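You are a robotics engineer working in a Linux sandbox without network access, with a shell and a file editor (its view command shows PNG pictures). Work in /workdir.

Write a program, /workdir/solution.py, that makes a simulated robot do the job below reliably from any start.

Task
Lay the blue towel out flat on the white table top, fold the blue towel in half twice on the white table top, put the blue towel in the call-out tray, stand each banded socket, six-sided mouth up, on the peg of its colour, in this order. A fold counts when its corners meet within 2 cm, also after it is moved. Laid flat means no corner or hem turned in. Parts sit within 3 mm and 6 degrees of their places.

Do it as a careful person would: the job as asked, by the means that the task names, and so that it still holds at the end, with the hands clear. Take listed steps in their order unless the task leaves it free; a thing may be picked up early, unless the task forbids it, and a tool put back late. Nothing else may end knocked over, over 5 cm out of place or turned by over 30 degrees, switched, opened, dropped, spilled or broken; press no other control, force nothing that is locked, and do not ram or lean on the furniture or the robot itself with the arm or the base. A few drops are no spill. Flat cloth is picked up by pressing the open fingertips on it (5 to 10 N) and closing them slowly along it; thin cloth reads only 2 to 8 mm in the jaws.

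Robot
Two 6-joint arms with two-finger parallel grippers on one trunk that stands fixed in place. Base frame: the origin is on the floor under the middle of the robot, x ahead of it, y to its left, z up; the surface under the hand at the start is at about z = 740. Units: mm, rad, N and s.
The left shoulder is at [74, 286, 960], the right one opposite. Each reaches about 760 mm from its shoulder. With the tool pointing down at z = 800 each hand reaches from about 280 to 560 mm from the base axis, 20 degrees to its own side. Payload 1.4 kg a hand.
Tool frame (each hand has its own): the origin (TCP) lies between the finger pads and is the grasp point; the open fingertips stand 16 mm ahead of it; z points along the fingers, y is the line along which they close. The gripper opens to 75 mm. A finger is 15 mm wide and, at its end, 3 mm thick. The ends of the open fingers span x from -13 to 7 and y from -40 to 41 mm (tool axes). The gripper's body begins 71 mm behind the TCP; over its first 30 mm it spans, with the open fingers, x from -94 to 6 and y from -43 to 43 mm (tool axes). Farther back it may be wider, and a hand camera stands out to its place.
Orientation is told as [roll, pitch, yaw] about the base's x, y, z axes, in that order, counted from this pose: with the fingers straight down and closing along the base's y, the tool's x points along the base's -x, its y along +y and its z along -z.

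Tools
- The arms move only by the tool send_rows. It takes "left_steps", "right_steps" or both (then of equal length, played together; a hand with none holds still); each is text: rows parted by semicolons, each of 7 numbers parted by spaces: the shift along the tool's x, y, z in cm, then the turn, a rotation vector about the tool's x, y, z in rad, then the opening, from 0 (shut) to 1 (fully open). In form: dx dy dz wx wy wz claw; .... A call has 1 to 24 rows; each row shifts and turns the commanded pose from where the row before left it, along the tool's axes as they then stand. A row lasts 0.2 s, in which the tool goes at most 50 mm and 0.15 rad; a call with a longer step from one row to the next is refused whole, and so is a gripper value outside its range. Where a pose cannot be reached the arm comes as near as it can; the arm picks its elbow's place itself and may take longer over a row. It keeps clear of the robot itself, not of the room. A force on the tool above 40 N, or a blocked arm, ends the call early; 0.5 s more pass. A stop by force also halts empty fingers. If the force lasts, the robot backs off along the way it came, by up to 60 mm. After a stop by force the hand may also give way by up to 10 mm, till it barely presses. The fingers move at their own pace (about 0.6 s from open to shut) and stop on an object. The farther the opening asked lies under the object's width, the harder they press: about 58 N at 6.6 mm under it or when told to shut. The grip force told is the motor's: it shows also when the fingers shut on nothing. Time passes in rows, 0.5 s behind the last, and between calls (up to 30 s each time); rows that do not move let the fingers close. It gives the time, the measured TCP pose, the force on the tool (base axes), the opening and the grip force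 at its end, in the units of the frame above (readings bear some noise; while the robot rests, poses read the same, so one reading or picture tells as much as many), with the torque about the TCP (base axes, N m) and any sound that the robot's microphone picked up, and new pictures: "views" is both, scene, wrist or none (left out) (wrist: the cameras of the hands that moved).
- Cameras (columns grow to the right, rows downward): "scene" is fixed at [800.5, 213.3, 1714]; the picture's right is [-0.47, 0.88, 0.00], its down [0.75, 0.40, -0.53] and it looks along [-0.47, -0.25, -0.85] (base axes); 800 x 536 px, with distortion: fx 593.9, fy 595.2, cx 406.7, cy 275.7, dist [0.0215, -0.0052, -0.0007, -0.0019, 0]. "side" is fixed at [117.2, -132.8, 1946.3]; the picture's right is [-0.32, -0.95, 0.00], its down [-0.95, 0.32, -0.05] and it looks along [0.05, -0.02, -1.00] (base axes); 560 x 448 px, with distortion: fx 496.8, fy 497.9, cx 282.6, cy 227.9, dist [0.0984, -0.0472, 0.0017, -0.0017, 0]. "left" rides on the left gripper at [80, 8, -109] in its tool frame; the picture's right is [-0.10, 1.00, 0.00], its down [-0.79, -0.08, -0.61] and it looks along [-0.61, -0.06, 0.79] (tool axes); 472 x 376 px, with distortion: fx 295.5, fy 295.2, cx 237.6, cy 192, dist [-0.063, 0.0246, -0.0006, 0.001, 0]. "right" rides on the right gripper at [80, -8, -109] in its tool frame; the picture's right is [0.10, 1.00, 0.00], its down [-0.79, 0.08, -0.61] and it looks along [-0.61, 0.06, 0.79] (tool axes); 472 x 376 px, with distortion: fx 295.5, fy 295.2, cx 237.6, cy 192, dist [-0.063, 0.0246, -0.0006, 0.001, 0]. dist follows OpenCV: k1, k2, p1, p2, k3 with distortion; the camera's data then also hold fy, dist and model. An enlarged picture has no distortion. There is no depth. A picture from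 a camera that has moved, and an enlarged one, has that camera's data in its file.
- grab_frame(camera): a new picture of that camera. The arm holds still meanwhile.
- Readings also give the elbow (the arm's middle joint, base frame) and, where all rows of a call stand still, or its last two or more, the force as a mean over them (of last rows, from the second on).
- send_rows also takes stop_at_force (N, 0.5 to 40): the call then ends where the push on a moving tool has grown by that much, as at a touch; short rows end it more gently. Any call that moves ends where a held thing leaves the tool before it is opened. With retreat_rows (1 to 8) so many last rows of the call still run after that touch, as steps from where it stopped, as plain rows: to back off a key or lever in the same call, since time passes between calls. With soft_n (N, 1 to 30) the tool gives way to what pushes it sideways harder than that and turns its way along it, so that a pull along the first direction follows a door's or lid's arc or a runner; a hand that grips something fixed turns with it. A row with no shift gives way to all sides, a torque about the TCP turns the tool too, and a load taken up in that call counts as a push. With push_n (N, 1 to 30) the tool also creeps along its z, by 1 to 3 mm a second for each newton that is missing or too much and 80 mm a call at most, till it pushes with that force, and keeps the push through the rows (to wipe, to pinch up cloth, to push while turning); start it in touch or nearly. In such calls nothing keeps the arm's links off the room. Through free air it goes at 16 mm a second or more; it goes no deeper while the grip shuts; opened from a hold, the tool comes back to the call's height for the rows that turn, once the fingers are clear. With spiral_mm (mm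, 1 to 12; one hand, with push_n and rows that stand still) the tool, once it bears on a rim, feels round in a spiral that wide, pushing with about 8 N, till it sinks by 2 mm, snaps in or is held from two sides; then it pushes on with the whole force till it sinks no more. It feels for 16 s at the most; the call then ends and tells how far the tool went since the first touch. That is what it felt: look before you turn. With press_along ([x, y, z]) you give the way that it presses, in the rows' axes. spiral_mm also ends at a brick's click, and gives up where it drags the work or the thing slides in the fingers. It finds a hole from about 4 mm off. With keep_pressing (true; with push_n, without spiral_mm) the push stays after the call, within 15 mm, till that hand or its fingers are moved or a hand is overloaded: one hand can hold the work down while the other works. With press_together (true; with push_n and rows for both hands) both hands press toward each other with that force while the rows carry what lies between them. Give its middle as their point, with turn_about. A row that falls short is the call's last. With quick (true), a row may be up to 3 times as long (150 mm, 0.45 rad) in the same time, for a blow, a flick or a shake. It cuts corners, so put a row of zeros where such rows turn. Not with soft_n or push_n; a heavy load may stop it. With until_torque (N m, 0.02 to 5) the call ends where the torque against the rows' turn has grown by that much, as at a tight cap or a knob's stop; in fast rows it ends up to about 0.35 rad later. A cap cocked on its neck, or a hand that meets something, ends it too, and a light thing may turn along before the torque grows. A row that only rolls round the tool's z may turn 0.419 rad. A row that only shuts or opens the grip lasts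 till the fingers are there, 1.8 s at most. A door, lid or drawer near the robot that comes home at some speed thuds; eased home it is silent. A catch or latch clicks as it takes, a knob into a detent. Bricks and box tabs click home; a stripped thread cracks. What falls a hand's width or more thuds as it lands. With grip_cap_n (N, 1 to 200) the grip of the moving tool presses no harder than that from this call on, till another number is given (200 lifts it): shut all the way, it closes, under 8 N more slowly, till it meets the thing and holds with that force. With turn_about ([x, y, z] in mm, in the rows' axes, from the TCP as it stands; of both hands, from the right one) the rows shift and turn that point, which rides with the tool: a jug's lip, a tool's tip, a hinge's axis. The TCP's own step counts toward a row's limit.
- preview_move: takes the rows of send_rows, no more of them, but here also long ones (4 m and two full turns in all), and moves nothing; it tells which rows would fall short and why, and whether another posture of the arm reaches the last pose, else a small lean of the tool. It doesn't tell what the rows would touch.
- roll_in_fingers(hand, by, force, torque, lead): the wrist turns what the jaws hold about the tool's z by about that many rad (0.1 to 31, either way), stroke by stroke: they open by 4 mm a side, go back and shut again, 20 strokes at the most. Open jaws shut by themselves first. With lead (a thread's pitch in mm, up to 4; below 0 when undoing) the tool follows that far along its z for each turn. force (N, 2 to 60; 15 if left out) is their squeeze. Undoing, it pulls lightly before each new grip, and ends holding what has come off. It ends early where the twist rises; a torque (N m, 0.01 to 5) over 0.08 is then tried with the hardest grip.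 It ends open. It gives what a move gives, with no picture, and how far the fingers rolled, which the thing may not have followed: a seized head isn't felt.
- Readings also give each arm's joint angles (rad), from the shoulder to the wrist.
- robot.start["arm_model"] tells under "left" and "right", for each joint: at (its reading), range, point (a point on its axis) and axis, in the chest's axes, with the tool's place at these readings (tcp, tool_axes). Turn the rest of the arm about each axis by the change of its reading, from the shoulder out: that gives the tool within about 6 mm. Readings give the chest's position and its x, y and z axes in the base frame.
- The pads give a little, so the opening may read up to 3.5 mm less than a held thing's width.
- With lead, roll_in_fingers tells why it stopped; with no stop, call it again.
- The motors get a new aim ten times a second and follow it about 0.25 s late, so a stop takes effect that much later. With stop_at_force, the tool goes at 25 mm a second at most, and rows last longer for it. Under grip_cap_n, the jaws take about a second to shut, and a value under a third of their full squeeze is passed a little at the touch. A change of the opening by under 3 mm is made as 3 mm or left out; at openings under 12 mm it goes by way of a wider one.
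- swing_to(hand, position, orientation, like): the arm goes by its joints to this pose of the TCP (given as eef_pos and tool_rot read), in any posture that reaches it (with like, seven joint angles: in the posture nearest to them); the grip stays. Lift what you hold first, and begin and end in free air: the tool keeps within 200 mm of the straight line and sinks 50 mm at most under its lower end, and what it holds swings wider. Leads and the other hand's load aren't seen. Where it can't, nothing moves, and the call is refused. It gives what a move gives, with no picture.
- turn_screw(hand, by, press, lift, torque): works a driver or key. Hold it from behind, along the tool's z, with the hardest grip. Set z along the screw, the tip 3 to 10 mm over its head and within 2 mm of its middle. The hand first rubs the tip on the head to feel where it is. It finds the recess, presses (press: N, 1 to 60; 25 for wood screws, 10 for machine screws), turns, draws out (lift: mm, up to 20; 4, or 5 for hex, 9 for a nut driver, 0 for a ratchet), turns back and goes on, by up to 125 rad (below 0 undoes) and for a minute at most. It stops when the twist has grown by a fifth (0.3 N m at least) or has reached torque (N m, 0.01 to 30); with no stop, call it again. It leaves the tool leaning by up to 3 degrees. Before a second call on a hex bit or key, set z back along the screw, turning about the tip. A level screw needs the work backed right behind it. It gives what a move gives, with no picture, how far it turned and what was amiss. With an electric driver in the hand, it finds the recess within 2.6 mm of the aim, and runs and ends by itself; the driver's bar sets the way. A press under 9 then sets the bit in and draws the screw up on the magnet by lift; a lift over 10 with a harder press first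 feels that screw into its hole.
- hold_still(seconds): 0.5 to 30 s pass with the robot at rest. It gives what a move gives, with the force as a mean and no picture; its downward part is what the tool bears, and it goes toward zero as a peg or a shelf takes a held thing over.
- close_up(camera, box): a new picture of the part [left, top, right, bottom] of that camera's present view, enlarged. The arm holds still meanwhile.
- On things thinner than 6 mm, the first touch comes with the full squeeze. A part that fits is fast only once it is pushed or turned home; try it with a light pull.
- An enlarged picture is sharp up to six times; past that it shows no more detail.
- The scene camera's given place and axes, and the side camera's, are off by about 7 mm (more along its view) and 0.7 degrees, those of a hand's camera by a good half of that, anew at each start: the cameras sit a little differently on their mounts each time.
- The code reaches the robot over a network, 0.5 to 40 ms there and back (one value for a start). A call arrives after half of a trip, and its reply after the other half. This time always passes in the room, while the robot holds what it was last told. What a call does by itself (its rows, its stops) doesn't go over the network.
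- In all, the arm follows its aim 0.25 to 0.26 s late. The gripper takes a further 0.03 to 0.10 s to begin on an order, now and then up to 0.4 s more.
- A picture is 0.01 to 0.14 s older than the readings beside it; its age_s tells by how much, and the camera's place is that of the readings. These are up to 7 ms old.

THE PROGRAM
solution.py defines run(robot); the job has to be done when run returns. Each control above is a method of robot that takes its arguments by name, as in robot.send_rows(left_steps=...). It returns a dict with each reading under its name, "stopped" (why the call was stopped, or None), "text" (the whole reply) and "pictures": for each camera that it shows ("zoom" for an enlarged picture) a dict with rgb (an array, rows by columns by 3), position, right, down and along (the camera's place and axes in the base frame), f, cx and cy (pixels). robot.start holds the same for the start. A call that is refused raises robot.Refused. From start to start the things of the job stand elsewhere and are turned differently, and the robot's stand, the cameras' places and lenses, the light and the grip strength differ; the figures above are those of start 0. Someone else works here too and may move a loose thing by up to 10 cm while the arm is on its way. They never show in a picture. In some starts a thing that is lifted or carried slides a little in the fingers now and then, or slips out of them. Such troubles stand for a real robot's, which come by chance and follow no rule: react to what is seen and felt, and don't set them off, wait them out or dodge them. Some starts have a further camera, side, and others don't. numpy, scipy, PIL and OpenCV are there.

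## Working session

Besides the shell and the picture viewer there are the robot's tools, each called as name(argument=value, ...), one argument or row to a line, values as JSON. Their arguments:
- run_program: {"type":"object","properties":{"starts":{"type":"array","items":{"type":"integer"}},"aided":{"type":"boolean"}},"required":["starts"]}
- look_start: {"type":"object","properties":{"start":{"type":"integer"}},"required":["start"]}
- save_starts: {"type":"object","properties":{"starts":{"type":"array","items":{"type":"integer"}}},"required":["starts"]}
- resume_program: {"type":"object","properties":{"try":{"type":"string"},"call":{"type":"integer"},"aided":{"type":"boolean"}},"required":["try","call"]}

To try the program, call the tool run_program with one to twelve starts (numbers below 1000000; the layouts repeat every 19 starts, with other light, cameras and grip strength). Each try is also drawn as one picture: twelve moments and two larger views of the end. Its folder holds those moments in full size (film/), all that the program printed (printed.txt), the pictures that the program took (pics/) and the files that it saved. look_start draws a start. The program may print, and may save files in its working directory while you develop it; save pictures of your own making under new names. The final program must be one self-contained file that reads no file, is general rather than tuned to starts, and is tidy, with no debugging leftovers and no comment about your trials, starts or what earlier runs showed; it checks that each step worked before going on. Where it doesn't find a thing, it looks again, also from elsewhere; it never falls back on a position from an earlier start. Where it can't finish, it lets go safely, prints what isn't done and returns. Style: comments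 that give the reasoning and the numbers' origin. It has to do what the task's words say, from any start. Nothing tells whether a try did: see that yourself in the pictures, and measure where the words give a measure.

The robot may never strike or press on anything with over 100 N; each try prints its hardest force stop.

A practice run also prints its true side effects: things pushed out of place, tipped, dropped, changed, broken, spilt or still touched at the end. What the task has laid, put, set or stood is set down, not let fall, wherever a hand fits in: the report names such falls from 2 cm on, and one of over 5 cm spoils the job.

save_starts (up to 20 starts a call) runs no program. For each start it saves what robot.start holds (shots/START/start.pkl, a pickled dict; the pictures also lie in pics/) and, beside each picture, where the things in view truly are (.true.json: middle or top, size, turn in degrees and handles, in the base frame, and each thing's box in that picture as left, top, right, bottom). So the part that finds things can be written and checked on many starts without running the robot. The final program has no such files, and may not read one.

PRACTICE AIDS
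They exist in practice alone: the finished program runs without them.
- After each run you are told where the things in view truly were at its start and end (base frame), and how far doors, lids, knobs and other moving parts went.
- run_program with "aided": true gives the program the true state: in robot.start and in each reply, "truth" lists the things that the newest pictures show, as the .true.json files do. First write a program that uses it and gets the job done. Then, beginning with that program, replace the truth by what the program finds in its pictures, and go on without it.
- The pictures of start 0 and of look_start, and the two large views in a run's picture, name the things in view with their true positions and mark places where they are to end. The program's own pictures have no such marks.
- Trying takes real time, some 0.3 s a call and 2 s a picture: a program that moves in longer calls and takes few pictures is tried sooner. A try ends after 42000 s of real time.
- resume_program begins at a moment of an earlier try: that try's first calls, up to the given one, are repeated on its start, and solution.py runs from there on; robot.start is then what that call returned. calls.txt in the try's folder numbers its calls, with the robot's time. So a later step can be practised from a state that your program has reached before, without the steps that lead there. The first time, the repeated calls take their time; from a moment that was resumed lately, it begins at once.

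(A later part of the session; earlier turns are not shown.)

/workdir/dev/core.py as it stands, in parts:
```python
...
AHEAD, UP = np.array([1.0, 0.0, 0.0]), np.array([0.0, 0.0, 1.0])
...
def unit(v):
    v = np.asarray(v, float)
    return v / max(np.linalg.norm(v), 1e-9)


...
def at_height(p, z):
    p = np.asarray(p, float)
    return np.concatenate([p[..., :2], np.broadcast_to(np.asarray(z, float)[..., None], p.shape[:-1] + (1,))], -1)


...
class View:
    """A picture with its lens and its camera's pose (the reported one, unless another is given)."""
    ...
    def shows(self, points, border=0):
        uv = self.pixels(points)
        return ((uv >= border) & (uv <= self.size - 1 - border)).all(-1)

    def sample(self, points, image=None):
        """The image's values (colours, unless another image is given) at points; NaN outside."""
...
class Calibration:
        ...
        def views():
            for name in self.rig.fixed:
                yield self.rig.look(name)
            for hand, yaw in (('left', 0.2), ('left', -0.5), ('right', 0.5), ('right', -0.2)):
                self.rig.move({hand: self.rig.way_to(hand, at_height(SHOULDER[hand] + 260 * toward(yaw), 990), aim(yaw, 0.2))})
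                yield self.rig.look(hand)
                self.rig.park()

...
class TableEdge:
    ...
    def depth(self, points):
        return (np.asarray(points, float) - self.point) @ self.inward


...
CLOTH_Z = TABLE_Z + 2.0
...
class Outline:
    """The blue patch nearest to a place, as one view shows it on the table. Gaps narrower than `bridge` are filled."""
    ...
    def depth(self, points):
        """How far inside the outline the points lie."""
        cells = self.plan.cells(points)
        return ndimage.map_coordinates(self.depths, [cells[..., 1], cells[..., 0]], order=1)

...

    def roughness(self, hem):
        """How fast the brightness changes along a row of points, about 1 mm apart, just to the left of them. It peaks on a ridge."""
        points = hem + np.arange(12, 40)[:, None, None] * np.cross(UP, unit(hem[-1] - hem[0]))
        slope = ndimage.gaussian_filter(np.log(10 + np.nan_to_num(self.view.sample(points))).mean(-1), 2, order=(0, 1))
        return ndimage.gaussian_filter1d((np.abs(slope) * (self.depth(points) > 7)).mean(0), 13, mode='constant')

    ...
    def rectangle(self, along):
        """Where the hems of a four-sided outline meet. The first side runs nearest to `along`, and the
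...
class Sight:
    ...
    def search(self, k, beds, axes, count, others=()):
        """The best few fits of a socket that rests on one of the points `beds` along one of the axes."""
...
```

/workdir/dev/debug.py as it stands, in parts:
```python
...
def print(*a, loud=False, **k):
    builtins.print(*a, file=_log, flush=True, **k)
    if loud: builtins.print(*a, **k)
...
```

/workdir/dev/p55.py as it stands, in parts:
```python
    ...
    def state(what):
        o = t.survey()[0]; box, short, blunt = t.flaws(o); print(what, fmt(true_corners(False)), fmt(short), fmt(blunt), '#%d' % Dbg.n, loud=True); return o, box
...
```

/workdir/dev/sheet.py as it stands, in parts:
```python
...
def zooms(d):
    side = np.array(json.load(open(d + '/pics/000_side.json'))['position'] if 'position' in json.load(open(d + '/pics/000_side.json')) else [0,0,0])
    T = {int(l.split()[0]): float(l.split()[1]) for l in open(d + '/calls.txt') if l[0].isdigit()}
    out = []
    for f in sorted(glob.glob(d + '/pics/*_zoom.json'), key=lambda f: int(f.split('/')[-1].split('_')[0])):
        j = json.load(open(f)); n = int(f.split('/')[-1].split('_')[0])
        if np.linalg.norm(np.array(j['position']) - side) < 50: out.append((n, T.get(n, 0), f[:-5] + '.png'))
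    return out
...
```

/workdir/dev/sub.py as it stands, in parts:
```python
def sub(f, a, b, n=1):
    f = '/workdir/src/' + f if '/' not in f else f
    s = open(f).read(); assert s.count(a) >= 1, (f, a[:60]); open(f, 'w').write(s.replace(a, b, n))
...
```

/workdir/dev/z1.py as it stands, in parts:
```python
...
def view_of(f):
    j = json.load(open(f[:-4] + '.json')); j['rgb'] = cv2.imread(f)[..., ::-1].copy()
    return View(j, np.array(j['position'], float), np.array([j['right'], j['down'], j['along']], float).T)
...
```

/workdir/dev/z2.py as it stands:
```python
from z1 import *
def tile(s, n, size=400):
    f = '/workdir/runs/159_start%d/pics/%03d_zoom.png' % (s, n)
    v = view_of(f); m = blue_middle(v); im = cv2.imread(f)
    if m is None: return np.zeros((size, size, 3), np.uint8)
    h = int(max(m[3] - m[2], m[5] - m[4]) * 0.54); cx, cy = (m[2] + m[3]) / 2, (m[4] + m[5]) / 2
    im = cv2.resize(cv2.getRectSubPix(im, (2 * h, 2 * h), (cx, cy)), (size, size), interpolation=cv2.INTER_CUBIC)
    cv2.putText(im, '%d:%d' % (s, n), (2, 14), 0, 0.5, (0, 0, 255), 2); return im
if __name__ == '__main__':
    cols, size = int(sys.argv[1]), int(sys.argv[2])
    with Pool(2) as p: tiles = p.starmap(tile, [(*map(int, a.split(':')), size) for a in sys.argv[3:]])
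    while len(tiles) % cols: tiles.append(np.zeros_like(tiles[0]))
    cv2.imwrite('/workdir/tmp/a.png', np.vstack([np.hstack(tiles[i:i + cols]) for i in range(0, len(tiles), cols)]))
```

```bash
cd /workdir/dev; ls -d ../runs/1[2-5]*_start* | sed 's/.*runs.//; s/_start.*//' | uniq -c | tr '\n' ' '; cat > z4.py <<'EOF'
"""every accepted flat: face, flaws, then the true corner offsets after each step"""
import glob, pickle, numpy as np, os
for d in sorted(glob.glob('/workdir/runs/1[2-5][0-9]_start*')):
    if not (os.path.exists(d + '/log.txt') and os.path.exists(d + '/state.pkl')): continue
    lane = pickle.load(open(d + '/state.pkl', 'rb')).get('lane')
    if not lane: continue
    A = np.array([lane['side'], lane['out']]); cur = None; fl = ''
    for l in open(d + '/log.txt'):
        if l.startswith('     towel'): c = np.array(eval(l.split()[1]), float)
        if l.startswith('flat?'): fl = l.split('blunt')[-1].split()[0] if 'blunt' in l else '?'
        if l.startswith('RES flat'):
            if cur: print(cur)
            uv = (c - c.mean(0)) @ A.T; order = [int(np.argmax(uv @ w)) for w in ((-1, -1), (1, -1), (1, 1), (-1, 1))]
            cur = '%s %s %s %s z%s' % ('gB'[order[0] % 2], d.split('/')[-1], l.split()[2], fl, (c[order, 2] - 741).astype(int).tolist())
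        if l.startswith('RES state') and cur:
            k = int(l[9]); p = c[order]
            if k == 1: cur += ' | S1 L%.0f R%.0f' % (np.linalg.norm(p[0] - p[3]), np.linalg.norm(p[1] - p[2]))
            if k >= 2: cur += ' | S%d %.0f %s' % (k, np.linalg.norm(p[:, None] - p, axis=-1).max(), np.linalg.norm(p - np.median(p, 0), axis=1).round().astype(int).tolist())
    if cur: print(cur)
EOF
python3 z4.py | grep "S1" | sed 's/, /,/g; s/_start/:/' | sort -s -k1,1 | cut -c1-150
```

```text
      1 120       1 121       1 122       1 123      12 124      12 125      12 126       2 128       1 129      12 130      12 131       1 132       1 133       1 134       1 135       1 136       1 137       1 138       1 139       1 140       1 141       1 142       1 143       1 144       1 145       1 146      12 147       1 148       1 149       1 150       1 151      12 152       1 153       1 154       1 155      12 156      12 157      12 158      12 159 B 124:37 t567 [1,2,2,1] z[0,0,8,0] | S1 L8 R11 | S2 24 [15,9,9,8]
B 124:37 t1965 [12,1,0,1] z[21,0,10,2] | S1 L46 R14 | S2 60 [40,13,13,22] | S3 70 [56,13,13,15]
B 147:40 t721 [1,2,1,1] z[3,0,0,0] | S1 L6 R8 | S2 16 [5,7,2,14]
B 147:44 t964 [0,3,1,6] z[0,0,0,0] | S1 L4 R9 | S2 22 [5,4,5,18] | S3 17 [4,4,6,12]
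B 151:49 t385 [0,5,3,1] z[1,0,0,2] | S1 L6 R10 | S2 17 [8,8,3,12] | S3 15 [6,7,4,11]
B 152:47 t1014 [2,2,4,1] z[1,0,0,3] | S1 L25 R12 | S2 44 [7,2,7,38]
B 152:54 t646 [1,1,4,2] z[1,0,0,0] | S1 L4 R17
B 152:83 t626 [0,2,7,6] z[1,0,0,1] | S1 L3 R13 | S2 23 [10,4,8,15] | S3 22 [4,3,9,13]
B 156:122 t1573 [2,3,0,2] z[6,0,9,0] | S1 L31 R15 | S2 43 [31,2,5,33]
B 156:123 t987 [2,1,6,4] z[1,0,9,1] | S1 L4 R16 | S2 26 [20,7,8,3]
B 156:127 t456 [2,1,1,4] z[0,0,0,6] | S1 L7 R6 | S2 25 [10,6,8,17] | S3 28 [15,8,8,20]
B 156:128 t1710 [1,3,2,3] z[4,0,0,5] | S1 L8 R8 | S2 19 [13,5,5,8] | S2 19 [13,6,5,9] | S2 20 [13,6,5,9] | S2 19 [13,6,4,8]
B 156:130 t636 [2,1,5,11] z[0,0,0,0] | S1 L6 R43 | S2 38 [5,32,10,14] | S3 35 [3,31,12,10]
g 124:19 t746 [1,11,3,4] z[1,0,0,0] | S1 L5 R18 | S2 16 [9,8,4,4] | S3 15 [8,8,4,4]
g 124:20 t520 [0,6,1,4] z[0,0,5,0] | S1 L5 R10 | S2 17 [10,8,2,4] | S3 13 [6,7,2,2]
g 124:25 t623 [2,2,3,2] z[3,0,0,0] | S1 L6 R4 | S2 7 [5,3,2,1] | S3 5 [3,3,3,1]
g 124:27 t830 [1,3,3,2] z[0,0,0,0] | S1 L6 R6 | S2 18 [9,9,5,4] | S3 14 [6,9,4,4]
g 124:29 t400 [1,2,4,3] z[2,0,0,0] | S1 L7 R3 | S2 14 [8,6,2,3] | S3 12 [7,5,3,3]
g 124:30 t1306 [1,1,2,7] z[2,7,0,8] | S1 L15 R5 | S2 15 [11,5,5,3] | S3 15 [11,5,2,2]
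g 124:32 t742 [1,7,3,3] z[0,5,2,0] | S1 L48 R6 | S2 20 [13,7,7,8] | S3 18 [9,9,8,6]
g 124:33 t461 [1,4,2,1] z[0,0,11,0] | S1 L5 R5 | S2 9 [5,4,3,3] | S3 9 [4,4,3,3]
g 124:36 t350 [1,2,2,6] z[0,0,0,0] | S1 L3 R7 | S2 8 [5,3,2,2] | S3 6 [3,3,2,1]
g 131:57 t502 [1,7,2,4] z[0,0,0,0] | S1 L8 R11 | S2 28 [13,15,8,8]
g 131:60 t342 [0,2,2,3] z[0,0,0,6] | S1 L11 R4 | S2 9 [6,4,4,2] | S3 10 [6,4,3,4]
g 131:66 t882 [0,12,0,10] z[0,0,4,9] | S1 L14 R11 | S2 14 [7,10,2,2] | S3 14 [6,9,4,2]
g 131:71 t481 [1,2,1,1] z[1,0,0,0] | S1 L8 R7 | S2 10 [4,6,4,2] | S3 7 [3,5,3,1]
g 131:72 t435 [1,2,3,2] z[0,0,1,0] | S1 L7 R5 | S2 14 [7,7,6,5] | S3 13 [6,6,6,5]
g 131:81 t862 [1,6,5,10] z[6,9,0,14] | S1 L22 R1 | S2 18 [11,7,6,7] | S3 17 [11,8,7,7]
g 147:38 t709 [1,6,2,4] z[0,13,5,0] | S1 L8 R11 | S2 13 [5,9,1,1] | S3 12 [6,7,1,1]
g 147:47 t920 [4,0,3,2] z[2,0,0,2] | S1 L11 R7 | S2 15 [7,2,5,10] | S3 14 [7,4,7,8]
g 147:48 t767 [1,3,4,4] z[0,16,2,0] | S1 L8 R32 | S2 35 [7,29,2,2] | S3 9 [5,5,3,2]
g 152:43 t668 [2,3,4,4] z[0,0,0,0] | S1 L5 R2 | S2 22 [11,8,8,14] | S3 20 [9,9,9,11]
g 152:48 t536 [0,1,4,2] z[0,0,0,1] | S1 L7 R3 | S2 15 [8,8,6,7] | S3 13 [6,6,7,5]
g 152:50 t296 [1,4,4,2] z[0,1,2,0] | S1 L5 R5 | S2 7 [4,4,2,1] | S3 8 [5,4,3,2]
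g 152:66 t1228 [1,6,1,5] z[0,0,8,5] | S1 L4 R10 | S2 10 [3,8,1,1] | S3 10 [4,7,2,2]
g 156:120 t929 [1,6,4,4] z[0,0,3,0] | S1 L7 R7 | S2 9 [4,5,2,3] | S3 7 [4,4,3,1]
g 156:121 t548 [1,8,4,4] z[0,0,0,0] | S1 L6 R9 | S2 15 [6,9,6,6] | S3 12 [5,7,7,4]
g 156:123 t1639 [3,3,3,5] z[0,0,0,0] | S1 L4 R8 | S2 18 [5,6,10,9] | S3 19 [7,7,10,9]
g 156:124 t799 [1,6,2,2] z[0,0,0,0] | S1 L4 R8 | S2 14 [6,6,9,5] | S3 16 [7,7,10,6]
g 156:126 t390 [1,4,4,3] z[1,11,1,0] | S1 L8 R10 | S2 9 [6,4,3,0] | S3 7 [5,2,4,0]
g 156:127 t1021 [0,3,1,6] z[4,0,0,12] | S1 L14 R5 | S2 19 [12,8,6,6] | S3 17 [10,8,6,4]
g 156:128 t648 [0,1,3,1] z[0,0,0,0] | S1 L4 R3 | S2 16 [9,7,8,8]
g 156:133 t672 [1,4,4,3] z[0,0,0,0] | S1 L3 R15 | S2 16 [3,13,4,1] | S3 13 [4,10,2,2]
g 158:136 t592 [3,4,2,1] z[1,0,0,0] | S1 L49 R12 | S2 43 [21,8,8,24]
g 158:146 t401 [1,2,2,3] z[0,3,1,0] | S1 L5 R9 | S2 10 [2,4,5,4] | S3 9 [3,3,5,4]
g 158:151 t537 [2,3,6,1] z[2,6,0,0] | S1 L6 R6 | S2 10 [3,6,3,5] | S3 15 [10,5,2,7]
```

```bash
cd /workdir/dev; cp -r ../src ../tmp/src_159; python3 - <<'EOF'
from sub import *
sub('50_outline.py', '''    def roughness(self, hem):''', '''    def inner_hem(self, corner, way, inward, insets):
        """How many times over the picture's grain the plainest straight line stands out that starts `insets` inside
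        a packet's corner and runs about along `way`. That is how the hem of a top layer that falls short shows."""
        along, across = np.arange(25.0, 115), np.arange(-40, 130, 0.5)
        start = at_height(self.view.p + (corner - self.view.p) * (self.view.p[2] - CLOTH_Z - 3) / (self.view.p[2] - CLOTH_Z), CLOTH_Z + 8)
        lines = []
        for slant in np.arange(-0.15, 0.26, 0.015):
            points = start + along[:, None, None] * (way + slant * inward) + across[:, None] * inward
            light = np.log(10 + np.nan_to_num(self.view.sample(points))).mean(-1)
            detail = ndimage.gaussian_filter(light, 2, order=(0, 2)) * (self.depth(points) > 9)
            lines.append(np.abs(np.median(detail.reshape(5, -1, len(across)).mean(1), 0)))
        lines = np.array(lines)
        Q['lines'] = lines, across
        return lines[:, (across > insets[0]) & (across < insets[1])].max() / (np.median(lines[:, (across > 30) & (across < 100)]) + 1e-9)

    def roughness(self, hem):''')
EOF
cat core.py | head; cat > z5.py <<'EOF'
from z3 import *
import os, re
def measure(v, bay, along):
    o = Outline(v, bay, 220, lambda p: np.abs((p - bay) @ np.cross(UP, along)) > 104)
    if not o.found: return 'none'
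    box = o.rectangle(along); out = []
    for a, b in ((1, 3), (3, 1)):
        r = o.inner_hem(box[2], unit(box[a] - box[2]), unit(box[b] - box[2]), (21, 60))
        L, ac = core.Q['lines']; g = np.median(L[:, (ac > 30) & (ac < 100)]); pr = L.max(0) / g
        sel = (ac > 11) & (ac < 60); k = pr[sel].argmax(); sel2 = (ac > 21) & (ac < 60)
        out.append('%4.1f@%2.0f(%4.1f@%2.0f)' % (r, ac[sel2][pr[sel2].argmax()], pr[sel][k], ac[sel][k]))
    return ' '.join(out)
def geometry(c):
    m = c.mean(0)
    if m[0] > 600: return np.array([678., -70 if m[1] > -225 else -141, 742]), unit(np.array([-1., -1, 0]))
    return np.array([479., 380 if m[1] > 100 else 80, 742]), np.array([0, -1., 0])
def truth(c, along):
    uv = c @ np.array([along, np.cross(UP, along)]).T; top = c[:, 2].argmax()
    return 'spread %2.0f top %-8s' % (np.linalg.norm(c[:, None] - c, axis=-1).max(), fmt(uv.max(0) - uv[top]))
def old(run):
    out = []
    for l in open('/workdir/runs/%s/log.txt' % run):
        if l.startswith('     towel'): c = np.array(eval(l.split()[1]), float)
        if l.startswith('RES state3'):
            n = int(re.search(r'#(\d+)', l).group(1)); bay, along = geometry(c); vs = []
            for d in pickle.load(open('/workdir/runs/%s/views.pkl' % run, 'rb')):
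                f = glob.glob('/workdir/runs/%s/v%03d_%s.*g' % (run, d['n'], d['name']))
                if n < d['n'] <= n + 3 and f and d['name'] in ('scene', 'side') and len(vs) < 2: vs.append(View(dict(d['pic'], rgb=cv2.imread(f[0])[..., ::-1].copy()), d['p'], d['R']))
            if vs: out.append('%-14s %s %s' % (run, truth(c, along), ' | '.join(measure(v, bay, along) for v in vs)))
    return out
C = {300:[[530,242,752],[530,247,746],[496,245,750],[528,243,745]],301:[[558,-28,750],[555,-26,748],[562,-25,747],[559,-25,745]],302:[[576,-23,745],[573,-22,748],[573,-38,749],[572,-30,759]],303:[[529,261,751],[525,254,751],[530,246,751],[526,246,748]],305:[[538,-25,750],[516,-53,750],[538,-55,748],[537,-54,745]],307:[[657,-179,750],[656,-179,748],[657,-178,746],[656,-178,745]],309:[[663,-261,751],[663,-262,745],[666,-263,763],[667,-264,752]],310:[[542,257,750],[539,259,748],[536,252,752],[532,254,750]]}
def new(s):
    c = np.array(C[s], float); bay, along = geometry(c); Z = zooms('/workdir/runs/159_start%d' % s)[-14:]
    for i, (n, t, f) in enumerate(Z):
        v = view_of(f); p = np.nan_to_num(v.sample(bay[None]))[0]
        if p[2] > 1.2 * p[1]: break
    n = Z[i + 1][0]
    return ['159:%-10d %s %s' % (s, truth(c, along), ' | '.join(measure(view_of('/workdir/runs/159_start%d/pics/%03d_zoom.png' % (s, k)), bay, along) for k in (n - 1, n)))]
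if __name__ == '__main__':
    runs = [d.split('/')[-2] for d in sorted(glob.glob('/workdir/runs/1[0-5][0-9]_start*/views.pkl')) if os.path.exists(d[:-9] + 'log.txt')]
    with Pool(2) as p:
        for l in p.map(new, list(C), 1) + p.map(old, runs, 1):
            for a in l: print(a)
EOF
time python3 z5.py
```

```text
from contextlib import suppress
from itertools import product

import cv2
import numpy as np
from scipy import ndimage
from scipy.optimize import least_squares
from scipy.spatial.transform import Rotation

HANDS = ('left', 'right')multiprocessing.pool.RemoteTraceback: 
"""
Traceback (most recent call last):
  File "/workdir/dev/z5.py", line 38, in new
    return ['159:%-10d %s %s' % (s, truth(c, along), ' | '.join(measure(view_of('/workdir/runs/159_start%d/pics/%03d_zoom.png' % (s, k)), bay, along) for k in (n - 1, n)))]
                                                     ~~~~~~~~~~^^^^^^^^^^^^^^^^^^^^^^^^^^^^^^^^^^^^^^^^^^^^^^^^^^^^^^^^^^^^^^^^^^^^^^^^^^^^^^^^^^^^^^^^^^^^^^^^^^^^^^^^^^^
  File "/workdir/dev/z5.py", line 38, in <genexpr>
    return ['159:%-10d %s %s' % (s, truth(c, along), ' | '.join(measure(view_of('/workdir/runs/159_start%d/pics/%03d_zoom.png' % (s, k)), bay, along) for k in (n - 1, n)))]
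                                                                ~~~~~~~^^^^^^^^^^^^^^^^^^^^^^^^^^^^^^^^^^^^^^^^^^^^^^^^^^^^^^^^^^^^^^^^^^^^^^^^^^^^^^
  File "/workdir/dev/z5.py", line 8, in measure
    r = o.inner_hem(box[2], unit(box[a] - box[2]), unit(box[b] - box[2]), (21, 60))
        ^^^^^^^^^^^
AttributeError: 'Outline' object has no attribute 'inner_hem'
"""

The above exception was the direct cause of the following exception:

Traceback (most recent call last):
  File "/workdir/dev/z5.py", line 42, in <module>
    for l in p.map(new, list(C), 1) + p.map(old, runs, 1):
             ~~~~~^^^^^^^^^^^^^^^^^
AttributeError: 'Outline' object has no attribute 'inner_hem'

real	0m0.809s
user	0m1.088s
sys	0m0.115s
```

```bash
cd /workdir; cat build.sh; cat src/[0-9]*.py > dev/core.py; cd dev; time python3 z5.py
```

```text
#!/bin/bash
# build.sh            -> final program;  build.sh dev/x.py -> with debug hooks and that run()
cd /workdir
if [ -z "$1" ]; then python3 dev/strip.py; else cat src/[0-9]*.py dev/debug.py "$@" > solution.py; fi
python3 -c "import ast;ast.parse(open('solution.py').read())"
cat src/[0-9]*.py > dev/core.py
python3 - <<'PY'
import ast, collections, glob
t = ast.parse(''.join(open(f).read() for f in sorted(glob.glob('/workdir/src/[0-9]*.py')))); c = collections.Counter()
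for n in t.body:
    if isinstance(n, ast.Assign): c.update(x.id for x in ast.walk(n.targets[0]) if isinstance(x, ast.Name))
    elif isinstance(n, (ast.FunctionDef, ast.ClassDef)): c[n.name] += 1
if max(c.values()) > 1: print('DUPLICATE NAMES', [k for k, v in c.items() if v > 1])
PY
159:300        spread 34 top [0,0]     3.8@58( 3.8@58)  3.7@52( 3.7@52) |  4.3@22( 4.3@22)  4.2@40( 4.6@18)
159:301        spread  7 top [0,4]    none |  4.2@53( 4.2@53)  4.7@32( 4.7@32)
159:302        spread 16 top [8,4]     3.6@42( 4.9@12)  3.7@25( 3.7@25) |  4.0@55( 4.0@55)  3.7@26( 4.0@16)
159:303        spread 16 top [15,1]   12.1@22(24.2@18)  3.7@24( 3.7@24) |  6.2@24(16.5@16)  3.2@42( 3.2@42)
159:305        spread 36 top [30,0]    9.5@34( 9.5@34)  4.4@22( 5.6@13) | 16.0@32(16.0@32)  4.5@22( 4.6@12)
159:307        spread  5 top [1,0]     5.2@50( 5.2@50)  4.7@28( 4.7@28) |  4.4@58( 4.4@58)  3.7@24( 3.7@24)
159:309        spread 18 top [1,1]     4.9@42( 4.9@42)  3.5@29( 4.3@18) |  3.1@54( 3.1@54)  3.5@22( 3.5@22)
159:310        spread 10 top [0,6]     3.5@44( 3.5@44)  3.0@52( 9.3@12) |  2.9@54( 2.9@54)  3.4@24( 3.4@19)
124_start30    spread 15 top [1,0]     3.3@34( 3.5@20)  3.5@54( 3.5@54) |  4.3@54( 4.3@54)  3.6@55( 3.6@55)
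124_start37    spread 70 top [67,20]   6.6@39(11.1@12)  5.1@32( 5.1@32) | 15.9@31(15.9@31)  5.4@31( 5.4@31)
131_start60    spread 10 top [0,6]     3.6@40( 3.6@40)  3.9@50(43.5@13) |  4.0@58( 4.0@58)  4.5@24(15.5@12)
131_start66    spread 14 top [0,1]     3.1@28( 3.1@28)  3.2@56( 3.2@56) |  4.4@59( 4.4@59)  3.5@26( 3.5@26)
131_start71    spread  7 top [0,3]     3.2@53( 3.2@53)  3.5@30( 3.5@30) |  3.1@22( 3.1@22)  3.9@29( 3.9@29)
131_start72    spread 13 top [0,8]     3.9@30( 4.1@14)  4.3@30( 4.4@17) |  3.4@24( 3.4@24)  3.2@57(15.2@12)
131_start81    spread 17 top [0,9]     3.5@23( 3.9@14)  4.0@49(36.2@12) |  3.1@53( 3.1@14)  3.9@24(22.1@12)
147_start38    spread 12 top [0,0]     3.6@54( 3.6@54)  3.5@57( 3.5@57) |  4.5@48( 4.5@48)  3.9@40( 3.9@40)
147_start44    spread 17 top [0,10]    4.1@24( 6.2@12)  3.6@59( 3.9@16) |  3.9@46( 3.9@46)  4.6@36( 4.6@36)
147_start47    spread 14 top [4,8]     3.6@38( 3.6@38)  3.2@56( 4.9@12) |  3.8@40( 3.8@40)  3.8@60( 5.7@12)
147_start48    spread  9 top [0,1]     4.2@48( 4.2@48)  3.8@34( 4.1@14) |  4.6@26( 4.7@12)  4.7@32( 6.2@12)
151_start49    spread 15 top [13,0]    3.6@50( 4.8@14)  3.5@56( 3.5@56) |  3.9@56(14.7@12)  4.2@28( 4.2@28)
152_start43    spread 20 top [0,13]    3.2@59( 3.2@59)  3.4@24(27.2@12) |  4.0@60( 4.0@60)  4.1@23(29.9@12)
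152_start48    spread 13 top [0,3]     4.0@46( 4.0@46)  3.8@60( 9.1@12) |  4.4@32( 4.4@32)  5.1@44(17.7@12)
152_start50    spread  8 top [0,0]     2.9@47( 2.9@47)  3.1@32( 4.3@12) |  3.2@32( 3.2@32)  3.0@38( 3.1@16)
152_start66    spread 10 top [1,0]     2.8@54( 2.8@54)  2.6@45( 3.0@14) |  4.6@34( 4.6@34)  3.4@38( 3.4@38)
152_start83    spread 22 top [11,0]    3.1@46(11.1@16)  2.7@36( 2.7@36) |  4.6@50( 8.5@12)  3.5@44( 3.5@44)
156_start120   spread  7 top [0,2]     3.2@56( 3.2@56)  4.0@42( 4.0@42) |  4.4@56( 4.4@56)  3.9@59( 3.9@59)
156_start121   spread 12 top [0,4]     3.8@51( 3.8@51)  3.8@46( 3.8@46) |  4.8@35( 4.8@35)  4.1@42( 4.1@42)
156_start123   spread 19 top [1,13]    4.4@24( 4.4@24)  4.0@27(35.4@12) |  3.9@34( 3.9@34)  3.8@30(20.0@14)
156_start124   spread 16 top [0,12]    3.5@37( 3.5@37)  3.5@40(12.9@12) |  2.4@40( 2.6@12)  3.2@24(13.1@12)
156_start126   spread  7 top [0,3]     3.8@30( 9.0@12)  4.2@38( 4.2@38) |  3.2@57( 3.3@16)  3.5@27( 3.5@27)
156_start127   spread 28 top [13,0]    3.5@59(10.2@12)  2.7@41(23.4@12) |  3.8@24( 4.4@13)  4.0@59( 4.0@59)
156_start127   spread 17 top [0,0]     3.0@29( 3.3@16)  2.8@28( 2.8@28) |  3.2@34( 3.2@34)  3.3@55( 3.5@14)
156_start130   spread 35 top [0,4]     3.1@59( 7.2@12)  3.4@46( 4.3@16) |  4.0@50( 4.0@50)  3.5@24( 4.0@20)
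156_start133   spread 13 top [1,0]     3.6@31( 3.6@31)  3.3@50( 4.1@12) |  4.2@60( 4.2@60)  3.9@47( 7.1@14)
158_start146   spread  9 top [1,6]     3.7@36( 3.9@16)  4.3@34( 5.0@12) |  3.9@42( 3.9@42)  3.2@32( 7.0@12)
158_start151   spread 15 top [13,0]   41.7@22(99.5@15)  2.5@58( 2.5@58) |  5.5@23(22.0@16)  3.1@54( 3.1@54)
real	0m8.170s
user	0m15.068s
sys	0m0.471s
```

```bash
cd /workdir/dev; python3 z2.py 4 480 304:342 304:737 304:1197 306:529 306:1001 311:286 307:351 307:485 306:282 306:296 306:312 302:1476
```

```text
(no output)
```

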